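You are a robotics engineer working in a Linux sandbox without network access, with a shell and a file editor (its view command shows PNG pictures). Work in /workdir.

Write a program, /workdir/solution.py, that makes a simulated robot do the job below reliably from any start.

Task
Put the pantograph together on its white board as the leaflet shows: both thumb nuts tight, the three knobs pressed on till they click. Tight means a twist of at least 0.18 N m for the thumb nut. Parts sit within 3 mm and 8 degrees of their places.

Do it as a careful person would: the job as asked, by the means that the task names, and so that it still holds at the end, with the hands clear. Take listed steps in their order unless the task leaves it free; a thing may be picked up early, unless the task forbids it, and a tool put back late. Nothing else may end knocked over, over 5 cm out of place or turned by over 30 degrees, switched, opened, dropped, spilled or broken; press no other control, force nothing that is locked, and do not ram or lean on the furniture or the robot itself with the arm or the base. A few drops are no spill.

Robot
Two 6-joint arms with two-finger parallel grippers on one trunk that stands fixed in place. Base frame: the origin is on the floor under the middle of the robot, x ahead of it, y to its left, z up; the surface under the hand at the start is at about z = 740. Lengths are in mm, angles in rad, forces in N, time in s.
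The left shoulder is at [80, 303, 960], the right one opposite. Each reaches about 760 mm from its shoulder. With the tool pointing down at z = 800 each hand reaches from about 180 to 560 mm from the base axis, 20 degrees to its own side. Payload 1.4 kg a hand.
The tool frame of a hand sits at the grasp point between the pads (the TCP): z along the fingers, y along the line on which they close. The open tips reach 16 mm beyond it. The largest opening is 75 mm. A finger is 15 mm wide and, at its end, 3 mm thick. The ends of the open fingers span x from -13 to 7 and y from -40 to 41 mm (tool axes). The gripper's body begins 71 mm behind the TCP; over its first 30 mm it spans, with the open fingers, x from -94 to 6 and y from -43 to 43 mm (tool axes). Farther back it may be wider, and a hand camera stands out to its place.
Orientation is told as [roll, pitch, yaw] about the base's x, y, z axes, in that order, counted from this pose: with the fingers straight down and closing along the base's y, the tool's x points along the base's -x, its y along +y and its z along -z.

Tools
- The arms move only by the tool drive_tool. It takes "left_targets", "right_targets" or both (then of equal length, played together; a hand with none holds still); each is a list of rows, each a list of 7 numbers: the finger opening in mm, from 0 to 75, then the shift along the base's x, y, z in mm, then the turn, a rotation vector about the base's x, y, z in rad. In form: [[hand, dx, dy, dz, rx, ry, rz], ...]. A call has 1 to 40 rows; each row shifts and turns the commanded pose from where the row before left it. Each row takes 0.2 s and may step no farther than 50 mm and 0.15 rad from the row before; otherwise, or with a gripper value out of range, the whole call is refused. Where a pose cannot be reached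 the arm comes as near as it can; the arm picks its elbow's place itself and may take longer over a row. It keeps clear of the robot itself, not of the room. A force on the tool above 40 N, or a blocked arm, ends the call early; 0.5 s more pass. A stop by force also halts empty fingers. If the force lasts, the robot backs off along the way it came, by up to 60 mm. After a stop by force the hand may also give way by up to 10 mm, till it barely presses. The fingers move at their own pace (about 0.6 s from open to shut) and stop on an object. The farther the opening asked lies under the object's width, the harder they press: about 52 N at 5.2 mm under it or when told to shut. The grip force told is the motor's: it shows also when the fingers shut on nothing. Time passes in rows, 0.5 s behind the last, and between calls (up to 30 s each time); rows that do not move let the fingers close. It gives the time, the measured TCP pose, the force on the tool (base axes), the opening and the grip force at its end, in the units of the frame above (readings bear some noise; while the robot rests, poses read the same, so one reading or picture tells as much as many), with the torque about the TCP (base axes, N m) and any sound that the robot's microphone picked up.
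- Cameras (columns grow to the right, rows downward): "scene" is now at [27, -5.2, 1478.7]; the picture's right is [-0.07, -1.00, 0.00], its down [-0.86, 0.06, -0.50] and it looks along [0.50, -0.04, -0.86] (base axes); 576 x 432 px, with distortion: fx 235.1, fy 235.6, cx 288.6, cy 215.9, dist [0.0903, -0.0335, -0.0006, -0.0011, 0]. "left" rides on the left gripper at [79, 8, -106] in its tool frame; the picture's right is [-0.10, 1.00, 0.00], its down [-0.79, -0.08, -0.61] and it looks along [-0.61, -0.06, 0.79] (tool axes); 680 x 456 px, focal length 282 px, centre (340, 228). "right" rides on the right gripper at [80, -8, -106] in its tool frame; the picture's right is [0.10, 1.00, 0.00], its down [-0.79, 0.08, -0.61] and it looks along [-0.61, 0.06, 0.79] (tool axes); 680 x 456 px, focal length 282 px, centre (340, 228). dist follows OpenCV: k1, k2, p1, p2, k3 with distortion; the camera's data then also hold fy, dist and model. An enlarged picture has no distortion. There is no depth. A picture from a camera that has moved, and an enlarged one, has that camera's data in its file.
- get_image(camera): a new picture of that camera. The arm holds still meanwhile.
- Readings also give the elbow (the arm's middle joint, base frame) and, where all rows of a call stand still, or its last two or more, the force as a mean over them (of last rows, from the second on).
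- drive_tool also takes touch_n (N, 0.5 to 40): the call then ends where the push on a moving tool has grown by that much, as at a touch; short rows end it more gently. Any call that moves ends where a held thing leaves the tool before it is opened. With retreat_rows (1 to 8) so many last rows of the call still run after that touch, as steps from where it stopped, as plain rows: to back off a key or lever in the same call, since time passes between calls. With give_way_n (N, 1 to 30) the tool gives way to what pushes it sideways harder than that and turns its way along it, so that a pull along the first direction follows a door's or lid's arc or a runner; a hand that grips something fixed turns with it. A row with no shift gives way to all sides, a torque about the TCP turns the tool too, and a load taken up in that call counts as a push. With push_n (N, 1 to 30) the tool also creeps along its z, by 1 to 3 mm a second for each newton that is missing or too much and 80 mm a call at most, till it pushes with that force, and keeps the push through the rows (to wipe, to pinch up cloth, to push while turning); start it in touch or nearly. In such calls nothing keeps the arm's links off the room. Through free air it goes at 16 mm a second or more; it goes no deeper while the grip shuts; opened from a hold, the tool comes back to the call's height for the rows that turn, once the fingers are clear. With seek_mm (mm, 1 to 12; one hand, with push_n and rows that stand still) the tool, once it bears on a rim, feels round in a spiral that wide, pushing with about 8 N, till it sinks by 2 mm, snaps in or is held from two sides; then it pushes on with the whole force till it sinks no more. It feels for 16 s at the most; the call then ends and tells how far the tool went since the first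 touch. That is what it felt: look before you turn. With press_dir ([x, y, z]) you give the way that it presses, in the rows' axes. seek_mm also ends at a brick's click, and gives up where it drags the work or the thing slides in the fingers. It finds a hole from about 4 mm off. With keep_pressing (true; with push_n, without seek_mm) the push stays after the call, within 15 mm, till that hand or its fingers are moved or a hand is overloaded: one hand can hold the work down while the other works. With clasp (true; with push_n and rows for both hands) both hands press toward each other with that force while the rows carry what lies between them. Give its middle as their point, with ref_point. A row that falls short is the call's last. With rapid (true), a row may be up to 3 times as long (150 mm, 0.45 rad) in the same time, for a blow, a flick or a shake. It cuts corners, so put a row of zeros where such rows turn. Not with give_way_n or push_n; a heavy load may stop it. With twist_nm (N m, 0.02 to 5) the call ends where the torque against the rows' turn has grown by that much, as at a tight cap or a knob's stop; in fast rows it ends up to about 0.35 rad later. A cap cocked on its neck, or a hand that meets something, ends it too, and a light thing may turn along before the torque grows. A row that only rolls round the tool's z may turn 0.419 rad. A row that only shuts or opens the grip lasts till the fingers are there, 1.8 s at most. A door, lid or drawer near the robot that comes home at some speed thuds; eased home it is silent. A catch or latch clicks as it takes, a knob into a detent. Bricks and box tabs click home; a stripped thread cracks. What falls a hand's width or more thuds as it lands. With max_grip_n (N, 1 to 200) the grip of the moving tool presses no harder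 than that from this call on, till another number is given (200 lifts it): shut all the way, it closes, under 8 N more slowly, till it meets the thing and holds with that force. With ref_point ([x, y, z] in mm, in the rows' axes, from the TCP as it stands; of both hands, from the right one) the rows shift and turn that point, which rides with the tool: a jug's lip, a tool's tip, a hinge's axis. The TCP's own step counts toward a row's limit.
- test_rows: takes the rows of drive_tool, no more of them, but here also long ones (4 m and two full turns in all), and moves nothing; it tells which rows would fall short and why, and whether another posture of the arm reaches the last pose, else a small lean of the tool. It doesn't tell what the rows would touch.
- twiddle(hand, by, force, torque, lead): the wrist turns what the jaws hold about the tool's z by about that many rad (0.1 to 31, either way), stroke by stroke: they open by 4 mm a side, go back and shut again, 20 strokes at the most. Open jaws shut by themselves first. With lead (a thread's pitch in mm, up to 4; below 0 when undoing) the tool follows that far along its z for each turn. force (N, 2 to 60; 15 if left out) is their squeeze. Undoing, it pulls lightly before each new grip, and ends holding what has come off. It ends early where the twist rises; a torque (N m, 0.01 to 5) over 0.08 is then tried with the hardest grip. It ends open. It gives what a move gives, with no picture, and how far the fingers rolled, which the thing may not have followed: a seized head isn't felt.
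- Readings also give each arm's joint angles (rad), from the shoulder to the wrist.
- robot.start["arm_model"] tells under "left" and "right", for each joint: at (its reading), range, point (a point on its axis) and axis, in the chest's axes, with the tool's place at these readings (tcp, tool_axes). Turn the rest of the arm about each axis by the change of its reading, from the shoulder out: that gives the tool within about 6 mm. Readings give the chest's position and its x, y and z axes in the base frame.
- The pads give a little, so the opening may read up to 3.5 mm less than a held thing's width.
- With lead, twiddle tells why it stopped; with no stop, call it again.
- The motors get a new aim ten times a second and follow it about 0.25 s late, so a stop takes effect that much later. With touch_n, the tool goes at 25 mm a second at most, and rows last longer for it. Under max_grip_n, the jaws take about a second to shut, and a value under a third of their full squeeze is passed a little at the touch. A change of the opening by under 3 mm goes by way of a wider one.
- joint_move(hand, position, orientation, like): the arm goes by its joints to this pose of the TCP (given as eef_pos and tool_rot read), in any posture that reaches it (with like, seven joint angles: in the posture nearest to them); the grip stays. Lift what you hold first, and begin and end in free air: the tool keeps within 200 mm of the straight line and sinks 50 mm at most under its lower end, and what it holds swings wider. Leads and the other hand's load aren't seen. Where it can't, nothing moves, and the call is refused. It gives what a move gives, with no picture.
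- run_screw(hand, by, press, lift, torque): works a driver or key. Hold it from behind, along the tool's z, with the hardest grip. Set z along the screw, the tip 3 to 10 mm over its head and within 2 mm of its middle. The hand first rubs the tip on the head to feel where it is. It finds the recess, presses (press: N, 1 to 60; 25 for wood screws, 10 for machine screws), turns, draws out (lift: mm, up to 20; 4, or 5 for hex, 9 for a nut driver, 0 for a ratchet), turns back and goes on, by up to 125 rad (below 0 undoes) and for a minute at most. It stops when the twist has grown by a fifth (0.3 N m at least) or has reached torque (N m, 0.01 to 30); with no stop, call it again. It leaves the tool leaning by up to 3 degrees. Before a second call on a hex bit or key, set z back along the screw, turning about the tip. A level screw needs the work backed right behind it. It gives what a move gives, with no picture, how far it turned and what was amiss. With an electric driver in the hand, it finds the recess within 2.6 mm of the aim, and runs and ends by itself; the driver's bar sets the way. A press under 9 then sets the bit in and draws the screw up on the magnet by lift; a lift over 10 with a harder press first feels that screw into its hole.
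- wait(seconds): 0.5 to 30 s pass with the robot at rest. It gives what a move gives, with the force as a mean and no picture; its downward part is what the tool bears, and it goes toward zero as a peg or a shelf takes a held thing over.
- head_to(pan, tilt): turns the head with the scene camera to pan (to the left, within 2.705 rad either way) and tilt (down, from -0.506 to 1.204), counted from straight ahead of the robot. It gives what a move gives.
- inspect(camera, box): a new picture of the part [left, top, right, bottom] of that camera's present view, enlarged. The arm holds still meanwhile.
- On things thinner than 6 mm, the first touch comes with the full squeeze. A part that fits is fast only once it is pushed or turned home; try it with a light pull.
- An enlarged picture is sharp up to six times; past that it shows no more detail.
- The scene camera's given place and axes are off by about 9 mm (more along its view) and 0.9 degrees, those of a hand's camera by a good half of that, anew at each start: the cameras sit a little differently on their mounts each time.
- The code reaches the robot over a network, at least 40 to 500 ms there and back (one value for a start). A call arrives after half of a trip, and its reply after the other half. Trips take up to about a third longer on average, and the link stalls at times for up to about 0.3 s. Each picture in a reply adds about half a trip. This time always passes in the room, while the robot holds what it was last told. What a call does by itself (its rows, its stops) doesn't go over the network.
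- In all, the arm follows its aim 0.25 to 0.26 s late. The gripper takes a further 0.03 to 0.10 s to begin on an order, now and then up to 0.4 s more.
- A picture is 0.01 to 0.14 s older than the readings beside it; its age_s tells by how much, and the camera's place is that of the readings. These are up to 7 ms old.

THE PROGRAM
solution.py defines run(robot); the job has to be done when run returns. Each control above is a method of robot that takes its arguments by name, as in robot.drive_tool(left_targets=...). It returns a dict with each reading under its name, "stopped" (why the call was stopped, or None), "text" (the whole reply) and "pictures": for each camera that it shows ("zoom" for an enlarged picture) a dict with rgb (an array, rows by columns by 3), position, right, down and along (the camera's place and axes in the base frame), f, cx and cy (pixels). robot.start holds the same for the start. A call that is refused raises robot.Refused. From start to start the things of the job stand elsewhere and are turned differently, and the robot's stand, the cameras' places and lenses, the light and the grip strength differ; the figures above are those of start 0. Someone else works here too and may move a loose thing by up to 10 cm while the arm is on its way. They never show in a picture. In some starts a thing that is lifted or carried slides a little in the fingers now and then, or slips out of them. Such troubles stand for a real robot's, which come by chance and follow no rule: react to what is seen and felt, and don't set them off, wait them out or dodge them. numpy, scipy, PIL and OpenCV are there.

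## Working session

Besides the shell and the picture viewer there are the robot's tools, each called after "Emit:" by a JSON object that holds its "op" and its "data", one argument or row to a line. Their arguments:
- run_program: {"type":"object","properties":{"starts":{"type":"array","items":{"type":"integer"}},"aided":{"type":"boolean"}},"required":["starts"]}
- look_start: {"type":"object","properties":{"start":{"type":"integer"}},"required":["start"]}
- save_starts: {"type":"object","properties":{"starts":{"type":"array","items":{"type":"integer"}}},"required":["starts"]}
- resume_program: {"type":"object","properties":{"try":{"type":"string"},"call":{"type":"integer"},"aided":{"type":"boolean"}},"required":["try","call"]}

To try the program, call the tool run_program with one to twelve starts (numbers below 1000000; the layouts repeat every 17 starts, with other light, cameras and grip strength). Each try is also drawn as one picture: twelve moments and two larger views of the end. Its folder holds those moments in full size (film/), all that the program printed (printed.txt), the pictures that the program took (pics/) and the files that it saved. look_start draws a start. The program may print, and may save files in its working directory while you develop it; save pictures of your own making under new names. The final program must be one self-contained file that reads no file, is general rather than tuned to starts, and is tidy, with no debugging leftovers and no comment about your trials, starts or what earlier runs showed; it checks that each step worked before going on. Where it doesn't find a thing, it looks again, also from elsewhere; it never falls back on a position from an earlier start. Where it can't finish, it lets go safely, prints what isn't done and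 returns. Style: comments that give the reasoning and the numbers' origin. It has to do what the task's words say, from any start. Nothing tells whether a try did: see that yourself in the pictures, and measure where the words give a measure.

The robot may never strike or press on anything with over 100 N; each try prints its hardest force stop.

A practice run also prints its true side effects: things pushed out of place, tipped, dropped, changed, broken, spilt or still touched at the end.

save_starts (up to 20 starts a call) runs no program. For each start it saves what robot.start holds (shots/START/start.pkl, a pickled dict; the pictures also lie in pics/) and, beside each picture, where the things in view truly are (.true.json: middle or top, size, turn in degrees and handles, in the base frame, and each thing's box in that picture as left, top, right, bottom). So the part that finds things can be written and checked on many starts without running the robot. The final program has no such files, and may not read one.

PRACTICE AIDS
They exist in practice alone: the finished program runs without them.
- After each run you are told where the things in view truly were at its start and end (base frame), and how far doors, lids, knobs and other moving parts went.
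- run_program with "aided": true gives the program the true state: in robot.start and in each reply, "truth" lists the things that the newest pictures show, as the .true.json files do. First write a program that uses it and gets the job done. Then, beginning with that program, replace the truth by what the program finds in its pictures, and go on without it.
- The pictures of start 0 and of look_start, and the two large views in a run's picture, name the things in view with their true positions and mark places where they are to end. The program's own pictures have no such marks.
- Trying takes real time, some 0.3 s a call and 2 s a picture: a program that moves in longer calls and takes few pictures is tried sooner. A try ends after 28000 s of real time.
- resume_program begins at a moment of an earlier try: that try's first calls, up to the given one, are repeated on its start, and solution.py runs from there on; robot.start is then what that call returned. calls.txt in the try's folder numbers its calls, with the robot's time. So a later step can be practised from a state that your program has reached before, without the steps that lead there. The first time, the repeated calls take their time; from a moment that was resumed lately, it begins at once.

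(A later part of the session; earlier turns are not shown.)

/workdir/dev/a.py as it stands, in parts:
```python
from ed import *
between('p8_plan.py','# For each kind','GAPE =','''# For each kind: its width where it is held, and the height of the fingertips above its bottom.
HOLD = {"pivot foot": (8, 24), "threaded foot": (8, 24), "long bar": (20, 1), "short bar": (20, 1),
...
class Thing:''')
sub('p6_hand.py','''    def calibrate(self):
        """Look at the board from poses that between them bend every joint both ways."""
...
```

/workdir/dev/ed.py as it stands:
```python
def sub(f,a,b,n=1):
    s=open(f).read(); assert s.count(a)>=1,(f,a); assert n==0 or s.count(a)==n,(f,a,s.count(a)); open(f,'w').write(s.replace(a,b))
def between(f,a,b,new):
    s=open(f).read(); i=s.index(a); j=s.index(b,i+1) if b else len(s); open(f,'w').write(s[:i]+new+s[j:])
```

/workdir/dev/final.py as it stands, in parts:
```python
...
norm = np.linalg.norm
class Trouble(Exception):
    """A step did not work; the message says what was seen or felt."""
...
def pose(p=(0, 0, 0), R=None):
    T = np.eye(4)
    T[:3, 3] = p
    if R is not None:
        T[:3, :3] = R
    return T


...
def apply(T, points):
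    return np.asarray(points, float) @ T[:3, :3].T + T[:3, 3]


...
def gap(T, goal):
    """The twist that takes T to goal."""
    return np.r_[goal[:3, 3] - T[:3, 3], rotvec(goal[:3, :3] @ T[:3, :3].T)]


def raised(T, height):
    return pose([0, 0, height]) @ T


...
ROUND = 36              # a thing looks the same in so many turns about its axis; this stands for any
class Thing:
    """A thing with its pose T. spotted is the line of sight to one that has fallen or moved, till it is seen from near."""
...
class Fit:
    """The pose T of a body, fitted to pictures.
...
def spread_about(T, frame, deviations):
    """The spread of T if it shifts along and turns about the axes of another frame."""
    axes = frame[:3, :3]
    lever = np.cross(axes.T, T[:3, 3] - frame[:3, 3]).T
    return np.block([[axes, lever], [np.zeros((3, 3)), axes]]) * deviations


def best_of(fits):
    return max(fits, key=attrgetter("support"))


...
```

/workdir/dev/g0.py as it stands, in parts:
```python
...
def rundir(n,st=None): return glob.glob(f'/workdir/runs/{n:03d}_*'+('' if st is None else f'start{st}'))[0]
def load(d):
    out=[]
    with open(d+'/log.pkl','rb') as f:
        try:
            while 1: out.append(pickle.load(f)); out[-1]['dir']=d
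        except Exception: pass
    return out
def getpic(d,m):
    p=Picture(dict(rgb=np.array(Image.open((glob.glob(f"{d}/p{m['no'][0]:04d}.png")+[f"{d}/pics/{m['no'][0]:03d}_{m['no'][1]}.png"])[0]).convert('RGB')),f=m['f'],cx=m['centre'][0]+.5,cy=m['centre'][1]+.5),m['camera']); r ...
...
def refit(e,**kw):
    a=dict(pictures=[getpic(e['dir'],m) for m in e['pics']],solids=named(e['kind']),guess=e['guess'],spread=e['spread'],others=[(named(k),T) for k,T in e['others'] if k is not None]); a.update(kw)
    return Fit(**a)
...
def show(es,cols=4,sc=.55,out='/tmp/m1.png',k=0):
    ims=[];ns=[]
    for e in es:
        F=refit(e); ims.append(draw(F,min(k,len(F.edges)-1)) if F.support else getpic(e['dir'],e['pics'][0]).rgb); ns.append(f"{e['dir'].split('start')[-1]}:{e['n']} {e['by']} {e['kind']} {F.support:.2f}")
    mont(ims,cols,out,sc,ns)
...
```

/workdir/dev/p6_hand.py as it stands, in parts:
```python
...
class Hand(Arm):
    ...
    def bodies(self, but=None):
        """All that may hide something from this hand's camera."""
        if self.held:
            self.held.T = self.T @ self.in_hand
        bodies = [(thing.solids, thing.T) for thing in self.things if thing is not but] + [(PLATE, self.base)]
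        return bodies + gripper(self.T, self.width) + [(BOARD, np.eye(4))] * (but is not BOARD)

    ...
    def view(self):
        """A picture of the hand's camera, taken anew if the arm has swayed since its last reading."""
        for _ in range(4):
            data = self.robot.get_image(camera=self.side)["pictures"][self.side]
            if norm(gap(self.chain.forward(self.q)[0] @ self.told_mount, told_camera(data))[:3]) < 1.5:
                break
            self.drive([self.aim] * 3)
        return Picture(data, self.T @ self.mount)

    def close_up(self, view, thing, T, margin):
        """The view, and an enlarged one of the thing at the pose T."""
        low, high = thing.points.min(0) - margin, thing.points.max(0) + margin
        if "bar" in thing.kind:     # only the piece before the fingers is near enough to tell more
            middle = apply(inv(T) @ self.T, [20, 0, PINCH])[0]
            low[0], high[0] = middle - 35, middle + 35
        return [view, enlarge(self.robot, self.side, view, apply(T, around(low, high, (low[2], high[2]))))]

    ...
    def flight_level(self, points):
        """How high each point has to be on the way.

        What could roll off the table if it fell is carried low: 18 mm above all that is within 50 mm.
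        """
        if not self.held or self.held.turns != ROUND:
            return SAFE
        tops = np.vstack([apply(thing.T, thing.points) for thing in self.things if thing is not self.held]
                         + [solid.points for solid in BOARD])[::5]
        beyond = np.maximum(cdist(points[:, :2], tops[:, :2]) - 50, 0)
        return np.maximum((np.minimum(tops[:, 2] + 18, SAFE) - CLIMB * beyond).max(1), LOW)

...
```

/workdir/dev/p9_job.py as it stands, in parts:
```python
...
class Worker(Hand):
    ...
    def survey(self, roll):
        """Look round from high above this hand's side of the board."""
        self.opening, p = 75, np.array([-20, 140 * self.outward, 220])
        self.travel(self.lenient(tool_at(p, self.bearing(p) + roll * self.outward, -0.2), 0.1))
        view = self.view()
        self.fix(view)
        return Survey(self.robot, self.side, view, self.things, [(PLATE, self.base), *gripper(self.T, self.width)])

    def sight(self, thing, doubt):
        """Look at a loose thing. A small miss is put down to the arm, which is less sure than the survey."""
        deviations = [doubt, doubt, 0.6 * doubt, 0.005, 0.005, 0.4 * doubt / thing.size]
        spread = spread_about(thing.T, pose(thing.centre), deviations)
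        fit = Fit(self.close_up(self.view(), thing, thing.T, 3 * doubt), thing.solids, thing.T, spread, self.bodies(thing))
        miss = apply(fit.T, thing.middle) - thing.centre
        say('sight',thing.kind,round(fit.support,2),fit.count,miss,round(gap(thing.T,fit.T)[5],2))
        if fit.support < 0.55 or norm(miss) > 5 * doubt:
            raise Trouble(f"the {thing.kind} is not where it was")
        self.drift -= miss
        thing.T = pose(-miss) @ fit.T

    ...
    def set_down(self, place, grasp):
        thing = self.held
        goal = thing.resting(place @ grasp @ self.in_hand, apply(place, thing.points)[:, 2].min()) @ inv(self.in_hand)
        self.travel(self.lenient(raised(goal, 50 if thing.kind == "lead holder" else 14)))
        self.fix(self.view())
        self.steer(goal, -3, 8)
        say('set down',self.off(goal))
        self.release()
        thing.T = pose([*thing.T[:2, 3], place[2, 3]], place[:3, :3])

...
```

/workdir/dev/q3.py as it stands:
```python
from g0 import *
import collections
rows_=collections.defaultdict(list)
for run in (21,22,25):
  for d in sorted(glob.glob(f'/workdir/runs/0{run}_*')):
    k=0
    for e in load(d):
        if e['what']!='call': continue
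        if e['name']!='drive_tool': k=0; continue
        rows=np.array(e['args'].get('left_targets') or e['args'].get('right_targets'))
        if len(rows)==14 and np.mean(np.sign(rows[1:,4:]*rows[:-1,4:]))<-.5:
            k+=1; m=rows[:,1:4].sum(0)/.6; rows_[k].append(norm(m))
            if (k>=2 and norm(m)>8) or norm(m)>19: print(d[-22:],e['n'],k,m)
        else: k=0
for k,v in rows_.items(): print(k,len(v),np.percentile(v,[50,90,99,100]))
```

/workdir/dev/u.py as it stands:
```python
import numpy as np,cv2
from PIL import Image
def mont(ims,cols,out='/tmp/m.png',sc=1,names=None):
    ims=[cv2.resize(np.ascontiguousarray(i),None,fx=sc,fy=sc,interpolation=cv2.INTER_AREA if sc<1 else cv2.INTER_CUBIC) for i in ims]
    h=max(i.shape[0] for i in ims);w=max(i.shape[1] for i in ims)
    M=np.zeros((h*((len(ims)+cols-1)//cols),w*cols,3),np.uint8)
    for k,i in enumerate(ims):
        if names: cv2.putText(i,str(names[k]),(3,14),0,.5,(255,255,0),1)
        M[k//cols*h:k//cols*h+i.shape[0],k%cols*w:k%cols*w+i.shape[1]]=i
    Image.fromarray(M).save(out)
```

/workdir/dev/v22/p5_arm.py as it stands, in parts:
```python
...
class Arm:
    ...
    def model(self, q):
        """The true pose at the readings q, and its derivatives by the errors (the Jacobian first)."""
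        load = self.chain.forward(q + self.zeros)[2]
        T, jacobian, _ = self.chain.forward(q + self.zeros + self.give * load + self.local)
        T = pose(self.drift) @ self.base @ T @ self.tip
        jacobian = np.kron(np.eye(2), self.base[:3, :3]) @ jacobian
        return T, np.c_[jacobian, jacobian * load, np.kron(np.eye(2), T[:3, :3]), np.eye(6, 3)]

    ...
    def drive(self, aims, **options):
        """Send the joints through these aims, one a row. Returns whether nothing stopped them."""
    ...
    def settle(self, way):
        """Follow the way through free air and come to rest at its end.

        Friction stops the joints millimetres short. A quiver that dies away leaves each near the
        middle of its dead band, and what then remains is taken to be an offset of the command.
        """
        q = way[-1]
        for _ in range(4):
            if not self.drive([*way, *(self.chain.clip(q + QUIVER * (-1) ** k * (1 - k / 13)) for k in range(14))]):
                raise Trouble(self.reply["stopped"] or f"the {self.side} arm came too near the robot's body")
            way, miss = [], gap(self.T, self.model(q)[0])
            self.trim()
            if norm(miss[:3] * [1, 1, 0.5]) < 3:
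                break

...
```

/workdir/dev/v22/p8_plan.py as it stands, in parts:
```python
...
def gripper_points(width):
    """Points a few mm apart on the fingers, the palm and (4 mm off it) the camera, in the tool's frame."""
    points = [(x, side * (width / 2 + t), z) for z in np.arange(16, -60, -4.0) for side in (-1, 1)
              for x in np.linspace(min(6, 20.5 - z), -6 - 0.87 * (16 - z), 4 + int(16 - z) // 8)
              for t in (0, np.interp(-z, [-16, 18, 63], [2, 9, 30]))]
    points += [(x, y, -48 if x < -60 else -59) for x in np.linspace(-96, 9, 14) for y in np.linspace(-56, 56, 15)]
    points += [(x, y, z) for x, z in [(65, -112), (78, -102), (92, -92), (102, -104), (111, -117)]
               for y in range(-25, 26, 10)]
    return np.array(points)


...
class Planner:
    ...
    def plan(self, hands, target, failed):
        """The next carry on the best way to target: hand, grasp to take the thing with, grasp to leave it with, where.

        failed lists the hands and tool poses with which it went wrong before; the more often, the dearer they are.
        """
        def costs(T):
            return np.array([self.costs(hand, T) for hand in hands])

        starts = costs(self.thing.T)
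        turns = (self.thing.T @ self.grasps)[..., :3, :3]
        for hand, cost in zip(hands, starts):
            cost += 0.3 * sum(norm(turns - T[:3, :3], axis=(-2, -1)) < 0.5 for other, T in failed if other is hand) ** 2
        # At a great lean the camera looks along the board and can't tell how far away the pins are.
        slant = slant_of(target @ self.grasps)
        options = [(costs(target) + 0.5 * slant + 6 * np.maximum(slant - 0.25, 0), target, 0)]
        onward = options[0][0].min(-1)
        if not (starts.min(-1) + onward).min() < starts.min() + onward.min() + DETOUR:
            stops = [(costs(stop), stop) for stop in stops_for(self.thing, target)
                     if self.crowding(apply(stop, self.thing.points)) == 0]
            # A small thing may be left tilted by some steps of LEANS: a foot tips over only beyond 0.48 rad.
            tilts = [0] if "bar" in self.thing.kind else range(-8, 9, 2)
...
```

```bash
cd /workdir/dev; ./lg 25 124 1335 1560 "] st \|confirm\|cand \|check" | cut -c1-150 | head -50; echo; ./lg 25 132 1093 1330 "] st \|confirm\|cand \|check" | cut -c1-150 | head -50
```

```text
[1335] STATE 13
[1339] examine lead holder 0.84 404 [ 88.3 -131.7 6.4] 1.57
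[1339] PLAN lead holder left [ 88.3 -131.7 8. ] [ 6. 124.5 8. ] 16.0 (6.3, -0.9, 0) [0.7 0.7] [ 0.8 -0.5] [ 1.7 -1.6]
[1344] sight lead holder 0.76 448 [-0.6 -1.2 0.1] 0.0
[1347] sight lead holder 0.78 430 [0.8 0.4 0.6] 0.0
[1355] at grasp [ 0.8 -0.5 1.3] [ 9.8 -8.1 -0.2]
[1369] set down [-0.3 -1.3 0.1]
[1372] PLAN lead holder left [ 6.2 161. 8. ] [ -88. -155.6 0. ] 16.0 (3.6, 0.82, 0) [-0.8 0.8] [1.6 1.3] [ 1.9 -0. ]
[1376] sight lead holder 0.26 403 [-10.4 13. -0.2] -0.01
[1376] TROUBLE the lead holder is not where it was
[1392] NOT IN PLACE lead holder (lead)
[1392] STATE 13
[1396] examine lead holder 0.72 414 [ 6. 162. 8.] 1.57
[1399] examine lead holder 0.62 470 [ 6.7 160.8 3.7] 1.57
[1402] examine lead holder 0.66 418 [ 6.9 162.9 5.6] 1.57
[1402] PLAN lead holder left [ 6. 162. 8.] [ -88. -155.6 0. ] 16.0 (3.9, 0.82, 0) [-0.8 0.8] [1.6 1.3] [ 1.9 -0. ]
[1405] sight lead holder 0.31 452 [ 3.2 12.5 -7.5] -0.07
[1405] TROUBLE the lead holder is not where it was
[1421] NOT IN PLACE lead holder (lead)
[1421] STATE 13
[1425] examine lead holder 0.44 418 [ 5.8 172.2 8.9] 1.56
[1428] examine lead holder 0.64 470 [ 6.5 160.9 4.2] 1.57
[1431] examine lead holder 0.6 420 [ 7. 162.9 5.4] 1.57
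[1431] PLAN lead holder left [ 6.5 160.9 8. ] [ -88. -155.6 0. ] 16.0 (4.8, 0.82, 0) [-0.7 0.8] [1.6 1.3] [ 1.9 -0. ]
[1434] sight lead holder 0.3 452 [ 2.9 13.7 -8.6] -0.07
[1434] TROUBLE the lead holder is not where it was
[1450] NOT IN PLACE lead holder (lead)
[1450] STATE 13
[1454] examine lead holder 0.45 418 [ 5.5 172.1 9.8] 1.57
[1457] examine lead holder 0.66 470 [ 6.6 161. 4.2] 1.57
[1460] examine lead holder 0.6 420 [ 7.1 163. 5.1] 1.58
[1460] PLAN lead holder left [ 6.6 161. 8. ] [ 6. 124.5 8. ] 16.0 (5.3, -1.38, 0) [0.2 0.2] [ 1.6 -1.4] [ 1.6 -1.4]
[1463] sight lead holder 0.62 466 [-0.5 0.2 -2.3] 0.0
[1466] sight lead holder 0.75 458 [0.4 1.7 1.3] 0.0
[1469] at grasp [ 2. -1.3 0.7] [ 6.9 -10.5 -1.1]
[1483] set down [-2.3 1.2 -1.1]
[1486] PLAN lead holder left [ 3.3 162.4 8. ] [ 6. 124.5 8. ] 16.0 (5.3, -1.38, 0) [0.2 0.2] [ 1.6 -1.4] [ 1.6 -1.4]
[1489] sight lead holder 0.64 466 [ 4.3 0.3 -2. ] -0.01
[1492] sight lead holder 0.79 460 [ 0.4 -1. 1.3] 0.0
[1495] at grasp [-2.4 -1. 0.2] [-7.4 12. -2. ]
[1509] set down [ 0.1 0.5 -0.3]
[1512] PLAN lead holder left [ 6.2 161.1 8. ] [ 6. 124.5 8. ] 16.0 (5.3, -1.38, 0) [0.2 0.2] [ 1.6 -1.4] [ 1.6 -1.4]
[1515] sight lead holder 0.64 466 [-5.7 -0.8 -2.7] -0.01
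[1518] sight lead holder 0.77 460 [ 0.2 -0.6 2.2] -0.0
[1521] at grasp [ 0.1 -0.3 0.2] [-6.7 -8.8 1.2]
[1536] set down [ 0.3 0.4 -0.8]
[1539] PLAN lead holder left [ 5.5 160.7 8. ] [ 6. 124.5 8. ] 16.0 (5.3, -1.38, 0) [0.2 0.2] [ 1.6 -1.4] [ 1.6 -1.4]
[1542] sight lead holder 0.61 466 [ 4.1 0.5 -2.2] -0.02
[1545] sight lead holder 0.75 460 [0.2 0.7 1.6] -0.0
[1548] at grasp [ 0.1 -1.3 -0. ] [-1.2 0.5 -0.4]

[1093] STATE 13
[1096] examine lead holder 0.59 470 [ -18.9 -276.9 -6.8] 1.57
[1099] examine lead holder 0.62 466 [ -18.9 -276.5 -6.5] 1.56
[1102] examine lead holder 0.54 450 [ -17.2 -278.3 -6.1] 1.58
[1102] PLAN lead holder right [ -18.9 -276.5 -6. ] [ 6. -124.5 8. ] 16.0 (5.3, -1.34, 0) [0.2 0.2] [ 2.2 -0.1] [ 1.8 -1.1]
[1105] sight lead holder 0.61 464 [-0.4 -1.1 -1.5] -0.0
[1108] sight lead holder 0.66 458 [-0.1 0.5 0.8] -0.0
[1112] at grasp [ 0.4 -0.6 0.6] [ 2.4 1.5 -3.9]
[1127] set down [ 1.1 0.8 -1.2]
[1130] PLAN lead holder right [ 8.1 -160.4 8. ] [ -88. -155.6 0. ] 16.0 (3.9, 0.82, 0) [-0.8 0.8] [2. 1.6] [ 2.7 -0.4]
[1141] sight lead holder 0.42 450 [ -2.9 -13.3 -2.5] -0.01
[1141] TROUBLE the lead holder is not where it was
[1157] NOT IN PLACE lead holder (lead)
[1157] STATE 13
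[1160] examine lead holder 0.46 440 [ 8.6 -173. 6.3] 1.6
[1163] examine lead holder 0.62 464 [ 4.5 -160.1 8.1] 1.56
[1166] examine lead holder 0.72 402 [ 5.3 -160.6 6.6] 1.57
[1166] PLAN lead holder right [ 5.3 -160.6 8.1] [ -88. -155.6 0. ] 16.0 (4.2, 0.82, 0) [-0.8 0.8] [2. 1.6] [ 2.7 -0.4]
[1169] sight lead holder 0.4 452 [ 0.1 -12.4 -5.6] -0.02
[1169] TROUBLE the lead holder is not where it was
[1185] NOT IN PLACE lead holder (lead)
[1185] STATE 13
[1188] examine lead holder 0.48 438 [ 9.1 -173. 5. ] 1.59
[1191] examine lead holder 0.67 464 [ 4.5 -159.9 7.4] 1.57
[1194] examine lead holder 0.72 402 [ 5.3 -160.6 6.6] 1.58
[1194] PLAN lead holder right [ 5.3 -160.6 8.1] [ -88. -155.6 0. ] 16.0 (5.4, 0.86, 0) [-0.7 0.9] [2. 1.6] [ 2.8 -0.4]
[1197] sight lead holder 0.44 450 [ 0.2 -12.5 -6.9] -0.02
[1197] TROUBLE the lead holder is not where it was
[1213] NOT IN PLACE lead holder (lead)
[1213] STATE 13
[1216] examine lead holder 0.45 438 [ 2.6 -173. 6.9] 1.59
[1219] examine lead holder 0.67 464 [ 4.5 -159.9 7.5] 1.57
[1222] examine lead holder 0.74 402 [ 5.2 -160.6 6.6] 1.57
[1222] PLAN lead holder right [ 5.2 -160.6 8.1] [ 6. -124.5 8. ] 16.0 (5.4, -1.38, 0) [0.2 0.2] [ 1.8 -1.1] [ 1.8 -1.1]
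[1225] sight lead holder 0.75 466 [-1. 1.3 -2.1] -0.0
[1228] sight lead holder 0.76 458 [-0. -0.7 1.2] -0.0
[1231] at grasp [1. 1.1 0.7] [ 0. -1.6 -2. ]
[1247] set down [ 0.1 -0.1 -1.5]
[1250] PLAN lead holder right [ 5.2 -160.2 8. ] [ 6. -124.5 8. ] 16.0 (5.4, -1.38, 0) [0.2 0.2] [ 1.8 -1.1] [ 1.8 -1.1]
[1253] sight lead holder 0.73 466 [-2.5 -0. -2.4] 0.0
[1256] sight lead holder 0.78 458 [ 0.1 -0.2 1.9] 0.0
[1260] at grasp [-0.7 -0.9 0.6] [-4.1 -4.2 -0.9]
[1283] set down [-0.3 -0.6 -1.8]
[1286] PLAN lead holder right [ 5.6 -158.8 8. ] [ 6. -124.5 8. ] 16.0 (5.4, -1.38, 0) [0.2 0.2] [ 1.8 -1.1] [ 1.8 -1.1]
[1289] sight lead holder 0.7 466 [ 4.4 -0.3 -1.7] 0.0
[1292] sight lead holder 0.77 458 [-0.1 -0.3 1. ] -0.0
[1296] at grasp [-0.1 0.2 0.1] [2.3 3. 0.3]
[1311] set down [-2.2 -1.5 -1.3]
[1314] PLAN lead holder right [ 3.8 -161.9 8. ] [ 6. -124.5 8. ] 16.0 (5.4, -1.38, 0) [0.2 0.2] [ 1.8 -1.1] [ 1.8 -1.1]
[1317] sight lead holder 0.74 466 [-2.5 -0. -2.1] 0.0
```

```bash
cd /workdir/dev; cat > q4.py <<'E'
from g0 import *
es=[]
for st,ns in((124,(1376,1396,1405)),(132,(1141,1169,1166))):
    es+=[e for e in load(rundir(25,st)) if e['what']=='fit' and e['n'] in ns and e['kind']=='lead holder' and (e['by']=='sight')]
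for st,ns in((129,(1142,)),(135,(1266,))):
    es+=[e for e in load(rundir(25,st)) if e['what']=='fit' and e['n'] in ns and e['kind']=='lead holder' and (e['by']=='sight')]
pickle.dump(es,open('/tmp/lh.pkl','wb'))
show(es,3,.7,k=1)
E
python3 q4.py; cat p4_vision.py | sed -n 1,236p
```

```text
# ---------------------------------------------------------------------------------------------
# Fitting shapes to pictures
# ---------------------------------------------------------------------------------------------

class Picture:
    """A picture without distortion, with the pose of its camera (x right, y down, z ahead)."""

    def __init__(self, data, camera):
        self.rgb, self.f, self.camera = data["rgb"], data["f"], camera
        self.centre = np.array([data["cx"], data["cy"]]) - 0.5      # pixels' middles are whole numbers
        self.size = np.array(self.rgb.shape[1::-1])

    def placed(self, camera):
        """The same picture with its camera given in another frame."""
        other = copy.copy(self)
        other.camera = camera
        return other

    def project(self, points):
        """Pixels and depths of points."""
        local = (points - self.camera[:3, 3]) @ self.camera[:3, :3]
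        return local[..., :2] / np.maximum(local[..., 2:], 1) * self.f + self.centre, local[..., 2]

    def holds(self, points, margin=4):
        pixels, depth = self.project(points)
        return (depth > 20) & (pixels > margin).all(-1) & (pixels < self.size - 1 - margin).all(-1)

    def blurred(self, sigma):
        return cv2.GaussianBlur(self.rgb.astype(np.float32), (0, 0), sigma)


def told_camera(data):
    """The pose of a camera in the base frame, as the robot tells it."""
    return pose(data["position"], from_axes(data["right"], data["down"], data["along"]))


def sample(image, pixels):
    return cv2.remap(image, pixels.astype(np.float32), None, cv2.INTER_LINEAR, borderMode=cv2.BORDER_REPLICATE)


def hidden(points, eye, bodies):
    """Which points cannot be seen from eye for the bodies, given as (solids, pose) pairs."""
    covered = np.zeros(len(points), bool)
    for solids, T in bodies:
        back = inv(T)
        local, local_eye = apply(back, points), apply(back, eye)
        for solid in solids:
            if solid.hides:
                covered |= solid.covers(local, local_eye)
    return covered


class Edges:
    """The outline of a body that one picture should show."""

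    def __init__(self, picture, solids, T, others):
        self.picture = picture
        eye = picture.camera[:3, 3]
        local_eye = apply(inv(T), eye)
        drawn = [solid for solid in solids if solid.colour]
        outlines = [solid.outline(local_eye) for solid in drawn]
        points, normals = (np.vstack(column) for column in zip(*outlines))
        colours = np.repeat([solid.colour for solid in drawn], [len(o[0]) for o in outlines])
        keep = picture.holds(apply(T, points))
        points, normals, colours = points[keep], normals[keep], colours[keep]
        world, outward = apply(T, points), normals @ T[:3, :3].T
        ahead = unit(eye - world)
        # An edge counts if no other piece of the body hides it, no other body comes within 2 px
        # of it, and nothing of the same colour lies behind it.
        margin = outward * (0.3 + 2 * picture.project(world)[1] / picture.f)[:, None]
        beside = np.vstack([world + margin + 2.5 * ahead, world - margin + 2.5 * ahead])
        lost = hidden(world + 0.1 * outward + 0.6 * ahead, eye, [(solids, T)])
        lost |= hidden(beside, eye, others).reshape(2, -1).any(0)
        for colour in set(colours) - {"any", "hole"}:
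            alike = [([solid for solid in body if solid.colour == colour], at) for body, at in [(solids, T), *others]]
            lost[colours == colour] |= hidden((world + 0.5 * outward - 100 * ahead)[colours == colour], eye, alike)
        self.points, self.normals = points[~lost], normals[~lost]
        self.steps = np.array([STEP[colour] for colour in colours[~lost]], np.float32)

    def linear(self, T):
        """Pixels, their outward directions, and how far a twist of T moves them that way."""
        world, normals = apply(T, self.points), self.normals @ T[:3, :3].T
        pixels, depth = self.picture.project(world)
        line = (normals @ self.picture.camera[:3, :3])[:, :2]
        gain = normals * (self.picture.f / np.maximum(depth * norm(line, axis=1), 1))[:, None]
        return pixels, unit(line), np.c_[gain, np.cross(world - T[:3, 3], gain)]

    @staticmethod
    def contrast(inside, outside, steps):
        step = np.log((inside + 12) / (outside + 12))       # 12 grey levels keep dark noise down
        return np.where(steps.any(-1), (step * steps).sum(-1), 0.5 * norm(step, axis=-1))

    def rate(self, T, twists, reach):
        """For each twist of T, how well the colours reach px to both sides of the outline agree."""
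        some = slice(None, None, len(self.points) // 120 + 1)
        outward = self.linear(T)[1][some] * reach
        turns = Rotation.from_rotvec(twists[:, 3:]).as_matrix() @ T[:3, :3]
        world = self.points[some] @ turns.transpose(0, 2, 1) + (T[:3, 3] + twists[:, :3])[:, None]
        pixels = self.picture.project(world)[0]
        image = self.picture.blurred(min(reach / 2, 3))
        contrast = self.contrast(sample(image, pixels - outward), sample(image, pixels + outward), self.steps[some])
        return np.tanh(contrast / 0.35).clip(-0.2, 1).mean(1) * len(self.points)

    def search(self, T, reach):
        """For each point the offset (px) of the best edge within reach, its worth (0 to 1), its row of gains."""
        pixels, outward, gains = self.linear(T)
        s = np.arange(-int(reach) - 3, int(reach) + 4)
        lines = pixels[:, None] + outward[:, None] * s[None, :, None]
        along = (outward[:, ::-1] * [1.5, -1.5])[:, None]
        image = self.picture.blurred(0.7)
        profile = sum(sample(image, lines + k * along) for k in (-1, 0, 1)) / 3
        slope = norm(profile[:, 2:] - profile[:, :-2], axis=2)
        before, here, after = slope[:, :-2], slope[:, 1:-1], slope[:, 2:]
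        contrast = self.contrast(profile[:, :-4], profile[:, 4:], self.steps[:, None])
        worth = np.tanh(np.maximum(contrast - 0.03, 0) / 0.15) * (here >= before) * (here > after)
        offset = s[2:-2] + 0.5 * (before - after) / np.minimum(before - 2 * here + after, -1e-6)
        best = (worth * np.exp(-0.5 * (s[2:-2] / reach) ** 2)).argmax(1)
        rows = np.arange(len(best))
        return offset[rows, best] * (worth[rows, best] > 0), worth[rows, best], gains


class Fit:
    """The pose T of a body, fitted to pictures.

    guess is trusted as far as spread says: standard deviations of a twist, or a matrix whose
    columns are such twists. others are the bodies that may hide it. support is the share of its
    visible outline on which an edge was found, count the number of points of that outline, and
    doubt the standard deviations that remain.
    """

    def __init__(self, pictures, solids, guess, spread, others=()):
        self.spread = np.diag(spread) if np.ndim(spread) == 1 else spread
        self.T, self.guess, self.support, self.count = guess, guess, 0.0, 0
        self.doubt = norm(self.spread, axis=1)
        self.x = np.zeros(self.spread.shape[1])             # the answer in units of the spread
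        for stage in (self.roughly, self.finely, self.finely):
            edges = [Edges(picture, solids, self.T, others) for picture in pictures]
            self.edges = [e for e in edges if len(e.points)]
            if sum(len(e.points) for e in self.edges) < 12:
                self.support = 0.0
                break
            stage()

    @property
    def evidence(self):
        """Edges found less edges missed. Unlike support, this does not favour a pose that hides much."""
        return self.count * (2 * self.support - 1)

    def take(self, x):
        self.x, self.T = x, moved(self.guess, self.spread @ x)

    def roughly(self):
        """Draw poses at random, ever closer round the best ones, till they agree to a pixel or two."""
        random = np.random.default_rng(0)
        gains = np.vstack([e.linear(self.guess)[2] for e in self.edges]) @ self.spread
        best, scatter = np.zeros((1, len(self.x))), np.eye(len(self.x)) * 1.2
        for _ in range(7):
            blur = np.sqrt(((gains @ scatter) ** 2).sum(1).mean())
            if blur < 1.2:
                break
            draws = best[random.integers(len(best), size=500)] + random.normal(size=(500, len(self.x))) @ scatter.T
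            draws = np.vstack([best, draws])
            reach = np.clip(blur / 3, 1.5, 20)
            score = sum(e.rate(self.guess, draws @ self.spread.T, reach) for e in self.edges) / len(gains)
            best = draws[np.argsort(0.002 * (draws ** 2).sum(1) - score)[:14]]
            scatter = np.linalg.cholesky(0.5 * np.cov(best.T) + 0.04 * scatter @ scatter.T)
        self.take(best[0])

    def finely(self):
        """Robust least squares on the nearest edges."""
        for reach in (5, 2.5) if self.count == 0 else (2.5,):
            offset, worth, gains = (np.concatenate(c) for c in zip(*(e.search(self.T, reach) for e in self.edges)))
            # The shapes are true to about 0.1 mm, an edge is found to about 0.3 px.
            noise = np.hypot(0.3, 0.1 * norm(gains[:, :3], axis=1))
            A, step = gains @ self.spread, np.zeros(len(self.x))
            for width in (reach / 2, reach / 4, 0, 0):
                miss = (offset - A @ step) / np.maximum(width, noise)
                weight = worth / (1 + miss ** 2) / (2 * noise) ** 2     # neighbours err alike: count one in four
                normal = A.T @ (A * weight[:, None]) + np.eye(len(step))
                step = np.linalg.solve(normal, A.T @ (weight * offset) - self.x)
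            self.take(self.x + step)
        self.found = (worth > 0.15) & (abs(offset - A @ step) < 2.5 * noise)
        self.support, self.count = self.found.mean(), len(offset)
        self.covariance = self.spread @ inv(normal) @ self.spread.T
        self.doubt = np.sqrt(np.diag(self.covariance))


def spread_about(T, frame, deviations):
    """The spread of T if it shifts along and turns about the axes of another frame."""
    axes = frame[:3, :3]
    lever = np.cross(axes.T, T[:3, 3] - frame[:3, 3]).T
    return np.block([[axes, lever], [np.zeros((3, 3)), axes]]) * deviations


def best_of(fits):
    return max(fits, key=attrgetter("support"))


def attitudes(thing):
    """The ways up in which a fallen thing may come to rest. A bar falls flat, maybe with one end on something."""
    if "bar" in thing.kind:
        return [rot([0, 0, yaw_of(thing.T)]) @ rot([0, pitch, 0]) for pitch in (0, -0.12, 0.12, -0.25, 0.25)]
    yaws = [rot([0, 0, yaw]) for yaw in np.radians(np.arange(0, 360, 30))]
    if "foot" in thing.kind:    # it lies on a side of its cube, or on an edge and the tip of its pin
        return yaws[:3] + [R @ rot([0, tilt, 0]) for R in yaws for tilt in (np.pi / 2, 1.85)]
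    return [np.eye(3), DOWN] + [R @ rot([0, np.pi / 2, 0]) for R in yaws]


def fit_fallen(pictures, thing, depth, others):
    """Fit a thing that lies any way up on the line on which it was spotted, whose height is sure to depth.

    A knob looks much the same however it is tilted. So a thing is taken to rest on the ground,
    unless it fits clearly better when it is free to lean on something.
    """
    def fit(T, size, free):
        angle = min(0.22, 10 / thing.points[:, 0].max())
        spread = spread_about(T, pose(apply(T, thing.middle)), [4, 4, depth, *[angle if free else 0.01] * 2, angle])
        along = thing.spotted * free * (15 if "bar" in thing.kind else 6)
        return Fit(pictures, thing.solids, T, size * np.c_[spread, np.r_[along, 0, 0, 0]], others)

    def best(free):
        rough = sorted((fit(T, 1, free) for T in guesses), key=attrgetter("evidence"))
        return max((fit(found.T, 0.35, free) for found in rough[-4:]), key=attrgetter("evidence"))

    def lowest(T):
        return apply(T, thing.points)[:, 2].min()

    grounds = {ground_at(thing.centre * scale) for scale in (0.9, 1.1)}        # near the board's edge there are two
    guesses = [pose(thing.centre - R @ thing.middle, R) for R in attitudes(thing)]
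    guesses = [pose(thing.spotted / thing.spotted[2] * (z - lowest(T))) @ T for T in guesses for z in grounds]
    resting = best(free=False)
    leaning = best(free=True) if resting.support < 0.85 else resting
    leans = leaning.evidence > resting.evidence + 0.2 * resting.count and lowest(leaning.T) > min(grounds) - 4
    return leaning if leans else resting
```

View /tmp/m1.png

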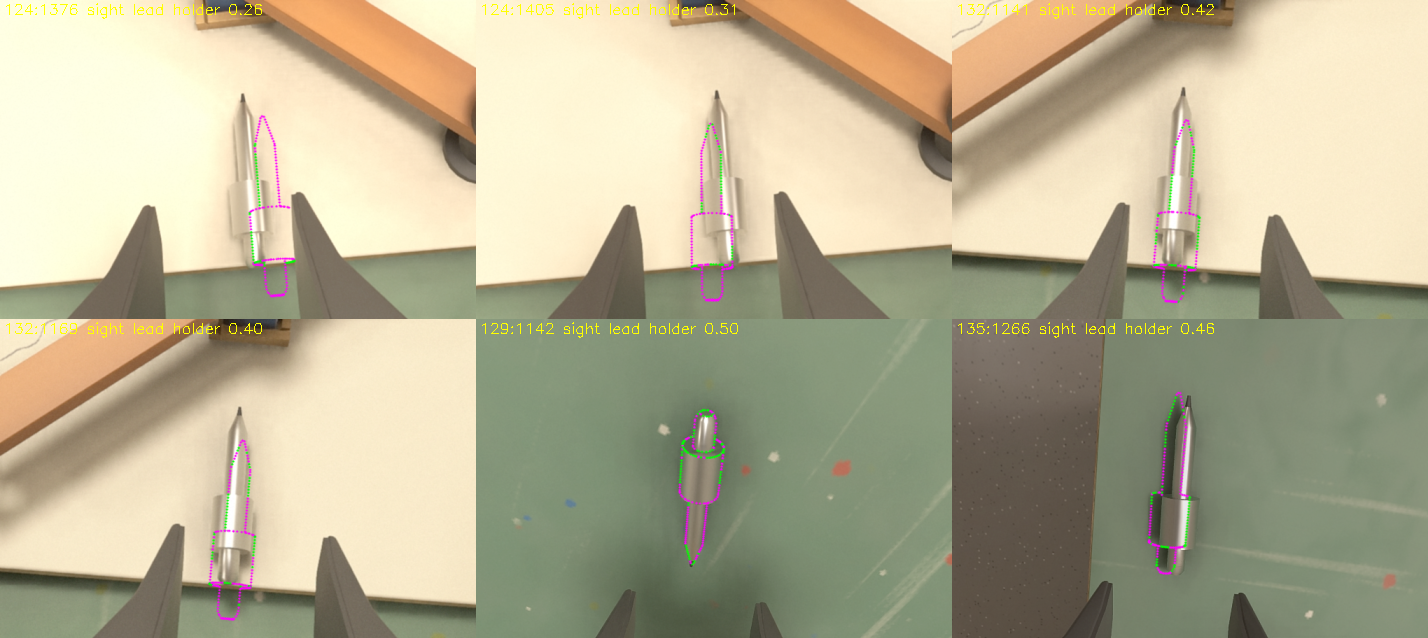

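```bash
cd /workdir/dev; cat > q5.py <<'E'
from g0 import *
import time
from itertools import product
es=[]
for d in sorted(glob.glob('/workdir/runs/025_*')):
    es+=[e for e in load(d) if e['what']=='fit' and e['by']=='sight' and e['support']<.6]
for e in es:
    t=time.time(); pics=[getpic(e['dir'],m) for m in e['pics']]; doubt=e['spread'][0,0]
    fits=[refit(e,pictures=pics,guess=pose([x,y,0])@e['guess'],spread=e['spread']/3) for x,y in product((-doubt*.8,0,doubt*.8),repeat=2)]
    b=best_of(fits); th=Thing(e['kind'],e['guess'])
    print(e['dir'][-3:],e['n'],e['kind'],doubt,round(e['support'],2),'->',round(b.support,2),apply(b.T,th.middle)-th.centre,sorted([round(float(f.support),2) for f in fits])[-4:],round(time.time()-t,1))
E
python3 q5.py
```

```text
116 852 thumb nut 2.0 0.58 -> 0.63 [-0.   0.1  0.6] [0.61, 0.61, 0.61, 0.63] 0.8
116 1163 pivot knob 2.0 0.02 -> 0.02 [1.3 1.3 0. ] [0.0, 0.02, 0.02, 0.02] 0.8
116 1274 lead holder 2.0 0.59 -> 0.59 [ 1.1 -0.2  0.2] [0.58, 0.58, 0.59, 0.59] 0.7
124 1153 pivot knob 2.0 0.04 -> 0.01 [-1.8  1.7 -0.1] [0.0, 0.01, 0.01, 0.01] 0.7
124 1376 lead holder 6.0 0.26 -> 0.65 [-3.   1.1 -3.6] [0.64, 0.64, 0.65, 0.65] 0.9
124 1405 lead holder 6.0 0.31 -> 0.6 [-2.3  0.2 -3.5] [0.59, 0.59, 0.6, 0.6] 1.0
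124 1434 lead holder 6.0 0.3 -> 0.57 [-2.6  2.3 -3. ] [0.55, 0.56, 0.56, 0.57] 0.9
124 1646 lead holder 6.0 0.54 -> 0.58 [-0.4  1.2 -1.3] [0.58, 0.58, 0.58, 0.58] 0.8
124 1819 lead holder 6.0 0.41 -> 0.65 [-6.9  2.  -1.6] [0.65, 0.65, 0.65, 0.65] 1.0
124 1848 lead holder 6.0 0.48 -> 0.54 [-1.   1.9 -1.8] [0.45, 0.45, 0.53, 0.54] 0.8
129 1142 lead holder 6.0 0.5 -> 0.56 [-1.5 -1.  -0.7] [0.55, 0.55, 0.55, 0.56] 0.8
130 762 thumb nut 2.0 0.05 -> 0.04 [1.9 0.1 0.3] [0.03, 0.03, 0.04, 0.04] 0.8
132 1141 lead holder 6.0 0.42 -> 0.69 [-4.4  0.3 -2.1] [0.69, 0.69, 0.69, 0.69] 0.9
132 1169 lead holder 6.0 0.4 -> 0.69 [-1.5  0.6 -2.1] [0.69, 0.69, 0.69, 0.69] 0.8
132 1197 lead holder 6.0 0.44 -> 0.72 [-1.4  0.4 -2.4] [0.72, 0.72, 0.72, 0.72] 0.8
132 1471 lead holder 6.0 0.34 -> 0.7 [-2.1 -2.7 -1.9] [0.69, 0.69, 0.7, 0.7] 0.9
132 1500 lead holder 6.0 0.33 -> 0.73 [-2.4 -0.3 -2.1] [0.73, 0.73, 0.73, 0.73] 0.9
132 1537 lead holder 6.0 0.27 -> 0.71 [-2.5 -0.6 -1.9] [0.7, 0.7, 0.71, 0.71] 0.8
135 1266 lead holder 6.0 0.46 -> 0.7 [-0.4  0.5 -1.5] [0.47, 0.69, 0.7, 0.7] 0.8
135 1294 lead holder 6.0 0.48 -> 0.67 [-0.7  0.6 -1.5] [0.49, 0.66, 0.67, 0.67] 0.7
135 1322 lead holder 6.0 0.53 -> 0.63 [-1.3 -3.4 -1.7] [0.63, 0.63, 0.63, 0.63] 0.8
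135 1350 lead holder 6.0 0.39 -> 0.62 [-0.2  0.4 -1.3] [0.62, 0.62, 0.62, 0.62] 0.8
135 1378 lead holder 6.0 0.47 -> 0.63 [-2.6 -4.  -1.9] [0.5, 0.63, 0.63, 0.63] 0.7
```

```bash
cd /workdir/dev; sed -i 's/if len(rows)==14 and np.mean(np.sign(rows\[1:,4:\]\*rows\[:-1,4:\]))<-.5:/if len(rows) in (14,15,16) and np.mean((rows[1:,4:]*rows[:-1,4:]).sum(1)<0)>.97:/' q3.py; sed -i 's/for run in (21,22,25)/for run in (19,20,21,22,25)/' q3.py; python3 q3.py | tail -20; cat ed.py
```

```text
rkdir/runs/019_start20 400 1 [16.3 12.4  4.2]
rkdir/runs/019_start20 1151 2 [ 3.7  2.3 10.4]
rkdir/runs/019_start20 1152 3 [-2.  -1.7 -9.8]
kdir/runs/025_start129 716 1 [ -8.1   4.  -23.4]
kdir/runs/025_start129 717 2 [ -9.3   3.5 -23. ]
kdir/runs/025_start129 718 3 [-11.    3.  -21.9]
1 251 [ 5.2  9.4 18.1 25. ]
2 16 [ 6.   9.6 23.  25.1]
3 5 [ 7.3 18.9 24.1 24.7]
def sub(f,a,b,n=1):
    s=open(f).read(); assert s.count(a)>=1,(f,a); assert n==0 or s.count(a)==n,(f,a,s.count(a)); open(f,'w').write(s.replace(a,b))
def between(f,a,b,new):
    s=open(f).read(); i=s.index(a); j=s.index(b,i+1) if b else len(s); open(f,'w').write(s[:i]+new+s[j:])
```

```bash
cd /workdir/dev; mkdir -p v23; cp p[0-9a]_*.py v23/; python3 - <<'E'
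from ed import *
sub('p5_arm.py','''        for _ in range(4):
            if not self.drive([*way,''','''        for again in range(4):
            if not self.drive([*way,''')
sub('p5_arm.py','''f"the {self.side} arm came too near the robot's body")
            way, miss = [], gap(self.T, self.model(q)[0])
''','''f"the way is out of the {self.side} arm's reach")
            way, miss = [], gap(self.T, self.model(q)[0])
            if again and norm(miss[:3]) > 16:               # more than friction explains
                raise Trouble(f"something is in the way of the {self.side} arm")
''')
sub('p8_plan.py','''    points += [(x, y, z) for x, z in [(65, -112)''','''    points += [(-96, y, z) for y in np.linspace(-56, 56, 15) for z in range(-128, -48, 8)]
    points += [(x, y, z) for x, z in [(65, -112)''')
between('p8_plan.py','''        failed lists the hands''','''        # At a great lean''','''        failed lists the hands and tool poses with which it went wrong before. Poses within about 0.35 rad
        or 30 mm of these are the dearer the more often that was.
        """
        def failures(hand, T):
            return sum(norm((T @ self.grasps - tool) / [1, 1, 1, 60], axis=(-2, -1)) < 0.5
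                       for other, tool in failed if other is hand)

        def costs(T):
            return np.array([self.costs(hand, T) + 0.3 * failures(hand, T) ** 2 for hand in hands])

        starts = costs(self.thing.T)
''')
sub('p6_hand.py','''        if not self.held or self.held.turns != ROUND:
''','''        if not self.held or self.held.turns != ROUND or self.held.kind == "lead holder":
''')
between('p9_job.py','''    def sight(self''','''        miss = apply(fit.T''','''    def sight(self, thing, doubt):
        """Look at a loose thing. A small miss is put down to the arm, which is less sure than the survey."""
        deviations = [doubt, doubt, 0.6 * doubt, 0.005, 0.005, 0.4 * doubt / thing.size]
        spread = spread_about(thing.T, pose(thing.centre), deviations)
        pictures, others = self.close_up(self.view(), thing, thing.T, 3 * doubt), self.bodies(thing)
        fit = Fit(pictures, thing.solids, thing.T, spread, others)
        if fit.support < 0.65:      # a wide search can be drawn off to a shadow or to the board's edge
            shifts = 0.8 * doubt * np.array([(x, y, 0) for x in (-1, 0, 1) for y in (-1, 0, 1)])
            fit = best_of([fit] + [Fit(pictures, thing.solids, pose(p) @ thing.T, spread / 3, others) for p in shifts])
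''')
sub('p9_job.py','if fit.support < 0.55 or norm(miss)','if fit.support < 0.5 or norm(miss)')
sub('p9_job.py','''raised(goal, 50 if thing.kind == "lead holder" else 14)''','''raised(goal, 65 if thing.kind == "lead holder" else 14)''')
E
python3 mkfinal.py; cat p7_scene.py
```

```text
never read: {'_'}
1917 lines
# ---------------------------------------------------------------------------------------------
# Finding things with the head camera
# ---------------------------------------------------------------------------------------------

YAWS = np.radians(np.arange(-90, 90, 3))
# The materials' log(R / G) and log(B / G), less those of the white board.
TINTS = {"table": (-0.24, -0.09), "blue": (-0.46, 0.48), "red": (0.92, -0.07), "wood": (0.3, -0.39),
         "brass": (0.24, -0.82), "grey": (0, 0.06)}
# How many there are of each kind, its tint, and half its size from above. What could pass for a
# piece of another thing comes after that thing.
KIT = {"long bar": (2, "wood", (136, 11)), "short bar": (2, "wood", (75, 11)), "holder block": (1, "wood", (24, 24)),
       "pivot foot": (2, "red", (13, 13)), "threaded foot": (2, "blue", (13, 13)), "pivot knob": (2, "red", (11, 11)),
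       "thumb nut": (2, "brass", (13, 13)), "anchor knob": (1, "grey", (14, 14)), "ring weight": (1, "grey", (13, 13)),
       "lead holder": (1, "grey", (30, 7))}


class TopView:
    """Pictures redrawn as one seen from above, true for what lies at the height z."""

    def __init__(self, pictures, z, low, high, cell):
        xs, ys = (np.arange(a, b, cell) for a, b in zip(low, high))
        self.cell, self.places = cell, np.stack(np.meshgrid(xs, ys, [z], indexing="ij"), -1)[:, :, 0]
        self.eye = pictures[0].camera[:3, 3]
        self.seen, self.colour = np.zeros(self.places.shape[:2], bool), np.zeros(self.places.shape, np.float32)
        for picture in pictures:
            held = picture.holds(self.places, 1)
            self.colour[held] = np.log(sample(picture.blurred(0.8), picture.project(self.places)[0]) + 12)[held]
            self.seen |= held

    def at_height(self, points, z):
        """Where the lines of sight through the points reach the height z."""
        return self.eye + (points - self.eye) * (z - self.eye[2]) / (points[..., 2:] - self.eye[2])

    def within(self, points):
        """The cells within the convex outline of the points."""
        cells = (self.at_height(points, self.places[0, 0, 2]) - self.places[0, 0]) / self.cell
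        outline = cv2.convexHull(np.int32(cells[:, 1::-1].round()))
        return cv2.fillConvexPoly(np.zeros(self.seen.shape, np.uint8), outline, 1) > 0

    def rectangles(self, feature, half, yaws, border, least):
        """Poses at which the feature fills a rectangle and not its border, best first."""
        reach = int((norm(half) + border) / self.cell) + 1
        offsets = np.stack(np.meshgrid(*[np.arange(-reach, reach + 1) * self.cell] * 2, indexing="ij"), -1)
        scores = []
        for yaw in yaws:
            outside = (abs(offsets @ rot([0, 0, yaw])[:2, :2]) - half).max(-1)
            inner, rim = outside < 0, (outside >= 0) & (outside < border)
            scores.append(cv2.filter2D(np.float32(feature * self.seen), -1, inner / inner.sum() - rim / rim.sum(),
                                       borderType=cv2.BORDER_CONSTANT))
        score, best = np.max(scores, 0), np.argmax(scores, 0)
        while score.max() > least:
            at = np.unravel_index(score.argmax(), score.shape)
            T = upright(self.places[at], yaws[best[at]])
            yield T
            score[self.within(apply(T, around(-np.add(half, border), np.add(half, border), [0])))] = 0


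class Head:
    """The scene camera, once it has found the board."""

    def __init__(self, robot):
        self.robot = robot
        for pan, tilt in [(0, 1.05), (0.3, 0.95), (-0.3, 0.95), (0, 1.2)]:
            robot.head_to(pan=pan, tilt=tilt)
            if self.find_board():
                return
        raise Trouble("the board is not to be seen")

    def find_board(self):
        data = self.robot.get_image(camera="scene")["pictures"]["scene"]
        told = told_camera(data)
        view = Picture(data, raised(told, TABLE - TABLE_HEIGHT))
        low, high = (100, -480), (800, 480)                 # where the arms can work
        top = TopView([enlarge(self.robot, "scene", view, around(low, high))], 0, low, high, 5)
        pale = top.colour.min(-1)
        pale = np.clip(pale - np.median(pale[top.seen]), 0, 1)
        for guess in islice(top.rectangles(pale, (135, 195), YAWS, 25, 0), 3):
            close = enlarge(self.robot, "scene", view, apply(guess, around((-165, -225), (165, 225))))
            fit = best_of(Fit([close], BOARD, guess @ upright([0, 0, 0], yaw), [6, 6, 10, 0.015, 0.015, 0.03])
                          for yaw in (0, np.pi))
            if fit.support > 0.7:
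                self.view = view.placed(inv(fit.T) @ view.camera)
                self.base = inv(upright([*guess[:2, 3], TABLE_HEIGHT - TABLE], yaw_of(fit.T)))
                return True
        return False

    def find_leaflet(self):
        """The leaflet stands behind the board, where a hand could brush it."""
        picture = enlarge(self.robot, "scene", self.view, around((135, -340), (400, 340), (TABLE, 270)))
        guesses = [upright([x, y, TABLE], yaw) for x in (180, 225) for y in range(-125, 126, 50) for yaw in (-0.1, 0.1)]
        return Thing("leaflet", best_of(Fit([picture], SHEET, T, [20, 20, 0, 0, 0, 0.08]) for T in guesses).T)

    def survey(self, things, earlier=None):
        return Survey(self.robot, "scene", self.view, things, [(PLATE, self.base)], earlier)


class Survey:
    """Enlarged pictures, all by one camera, of what the hands reach round the board.

    Things are found in them as patches of the right tint to which the right shape fits.
    """
    LOW, HIGH = (-240, -560), (340, 560)

    def __init__(self, robot, name, view, things, own_bodies, earlier=None):
        self.things, self.fixed = things, [*own_bodies, (BOARD[1:], np.eye(4))]
        self.pictures = [enlarge(robot, name, view, around((x, y), (x + 310, y + 400)))
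                         for x in (-240, 30) for y in (-560, -200, 160)]
        top = self.top = TopView(self.pictures, 0, self.LOW, self.HIGH, 2)
        board = top.within(around((-138, -198), (138, 198), (TABLE, 0))) & top.seen
        if not board.any():
            raise Trouble(f"the {name} camera does not see the board, by which it judges colours")
        colour = top.colour - np.percentile(top.colour[board], 70, axis=0)
        tint = colour[..., ::2] - colour[..., 1:2]
        nearest = norm(tint[:, :, None] - np.array(list(TINTS.values())), axis=-1).argmin(-1)
        self.masks = {name: (nearest == i) & top.seen for i, name in enumerate(TINTS)}
        # The board is grey too, so on it a grey thing has to be darker than the 40 mm round it.
        self.masks["grey"] &= ~board | (cv2.morphologyEx(colour[..., 1], cv2.MORPH_BLACKHAT, np.ones((21, 21))) > 0.2)
        self.table = top.within(top.places[board | (cv2.blur(np.float32(self.masks["table"]), (7, 7)) > 0.55)])
        change = top.colour - (earlier or self).top.colour
        self.changed = norm(change - cv2.blur(change, (41, 41)), axis=-1) > 0.2     # the blur takes the exposure out

    def others(self, thing):
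        return self.fixed + [(other.solids, other.T) for other in self.things if other is not thing]

    def showing(self, thing):
        pictures = sorted(self.pictures, key=lambda p: (not p.holds(thing.centre, 45), -p.f * p.holds(thing.centre)))
        return pictures if "bar" in thing.kind else pictures[:1]

    def fit(self, thing, guess, spread):
        return Fit(self.showing(thing), thing.solids, guess, spread, self.others(thing))

    def confirms(self, thing):
        """Whether the thing is still where it is thought to be."""
        fit = self.fit(thing, thing.T, [1.5, 1.5, 0.5, 0.01, 0.01, 0.01])
        if fit.support<.62: say('   confirm',thing.kind,round(fit.support,2),fit.count,gap(thing.T,fit.T)[:3]) #D
        return fit.support > 0.55 and norm(gap(thing.T, fit.T)[:3]) < 5

    def fit_standing(self, thing):
        grounds, yaws, turn = [ground_at(thing.centre)], [0], 0
        if thing.turns == 2:
            grounds, yaws, turn = [RAILS] + grounds, [yaw_of(thing.T)], 0.02
        elif thing.turns == 4:
            yaws, turn = [-0.52, 0, 0.52], 0.25
        places = [(*self.top.at_height(thing.centre, z + thing.middle[2])[:2], z) for z in grounds]
        return best_of(self.fit(thing, upright(p, yaw), [4, 4, 0.5, 0, 0, turn]) for p in places for yaw in yaws)

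    def candidates(self, kind, fallen):
        """The unknown things that look like one of this kind, the likeliest first."""
        _, tint, half = KIT[kind]
        unknown = self.table.copy()
        for solids, T in self.others(None):
            for solid in solids:
                unknown &= ~self.top.within(apply(T, solid.points))
        mask, rated = self.masks[tint] & unknown, []
        spots = self.top.rectangles(mask * (1 + self.changed), half, YAWS if half[0] > half[1] else [0], 8, 0.25)
        for spot in islice(spots, 14 if fallen else 9):
            thing = Thing(kind, spot)
            centre = self.top.at_height(spot[:3, 3], ground_at(spot[:3, 3]) + 10)
            thing.T = pose(centre - thing.centre) @ spot
            if fallen and kind != "holder block":
                thing.spotted = unit(centre - self.top.eye)
                fit = fit_fallen(self.showing(thing), thing, 1, self.others(thing))
            else:
                fit = self.fit_standing(thing)
            # The long edges of a bar fit a longer one too; so the tint also has to fill the shape.
            area = self.top.within(apply(fit.T, thing.solids[0].points)) & unknown
            fill = mask[area].sum() / max(area.sum(), 1)
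            news = (mask & self.changed)[self.top.within(apply(spot, around(np.negative(half), half, [0])))].mean()
            if fit.support > 0.55 and fill > (0.85 if "bar" in kind else 0.25):
                thing.T = fit.T
                rated.append((fit.evidence * fill + 100 * news, thing))
            elif news > 0.4 and thing.spotted is not None:      # shiny steel fits poorly from afar
                rated.append((100 * news, thing))
            thing.dbg=(round(float(fit.support),2),round(float(fill),2),round(float(news),2),round(fit.evidence),*thing.centre.round().astype(int).tolist(),round(float(tilt_of(thing.T)),2))
        say('   cand',kind,[t.dbg for s,t in sorted(rated,key=itemgetter(0),reverse=True)][:3])
        return [thing for _, thing in sorted(rated, key=itemgetter(0), reverse=True)]

    def missing(self, kind):
        return KIT[kind][0] - sum(thing.kind == kind for thing in self.things)

    def complete(self, fallen):
        """Add to the things those of the kit that are missing from them."""
        for kind in KIT:
            blocks = [thing for thing in self.things if thing.kind == "holder block"]
            if kind == "lead holder" and self.missing(kind) and blocks:
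                holder = Thing(kind, raised(blocks[0].T, 6))
                if self.confirms(holder):
                    self.things.append(holder)
            while self.missing(kind) and (found := self.candidates(kind, fallen)):
                self.things.append(found[0])
```

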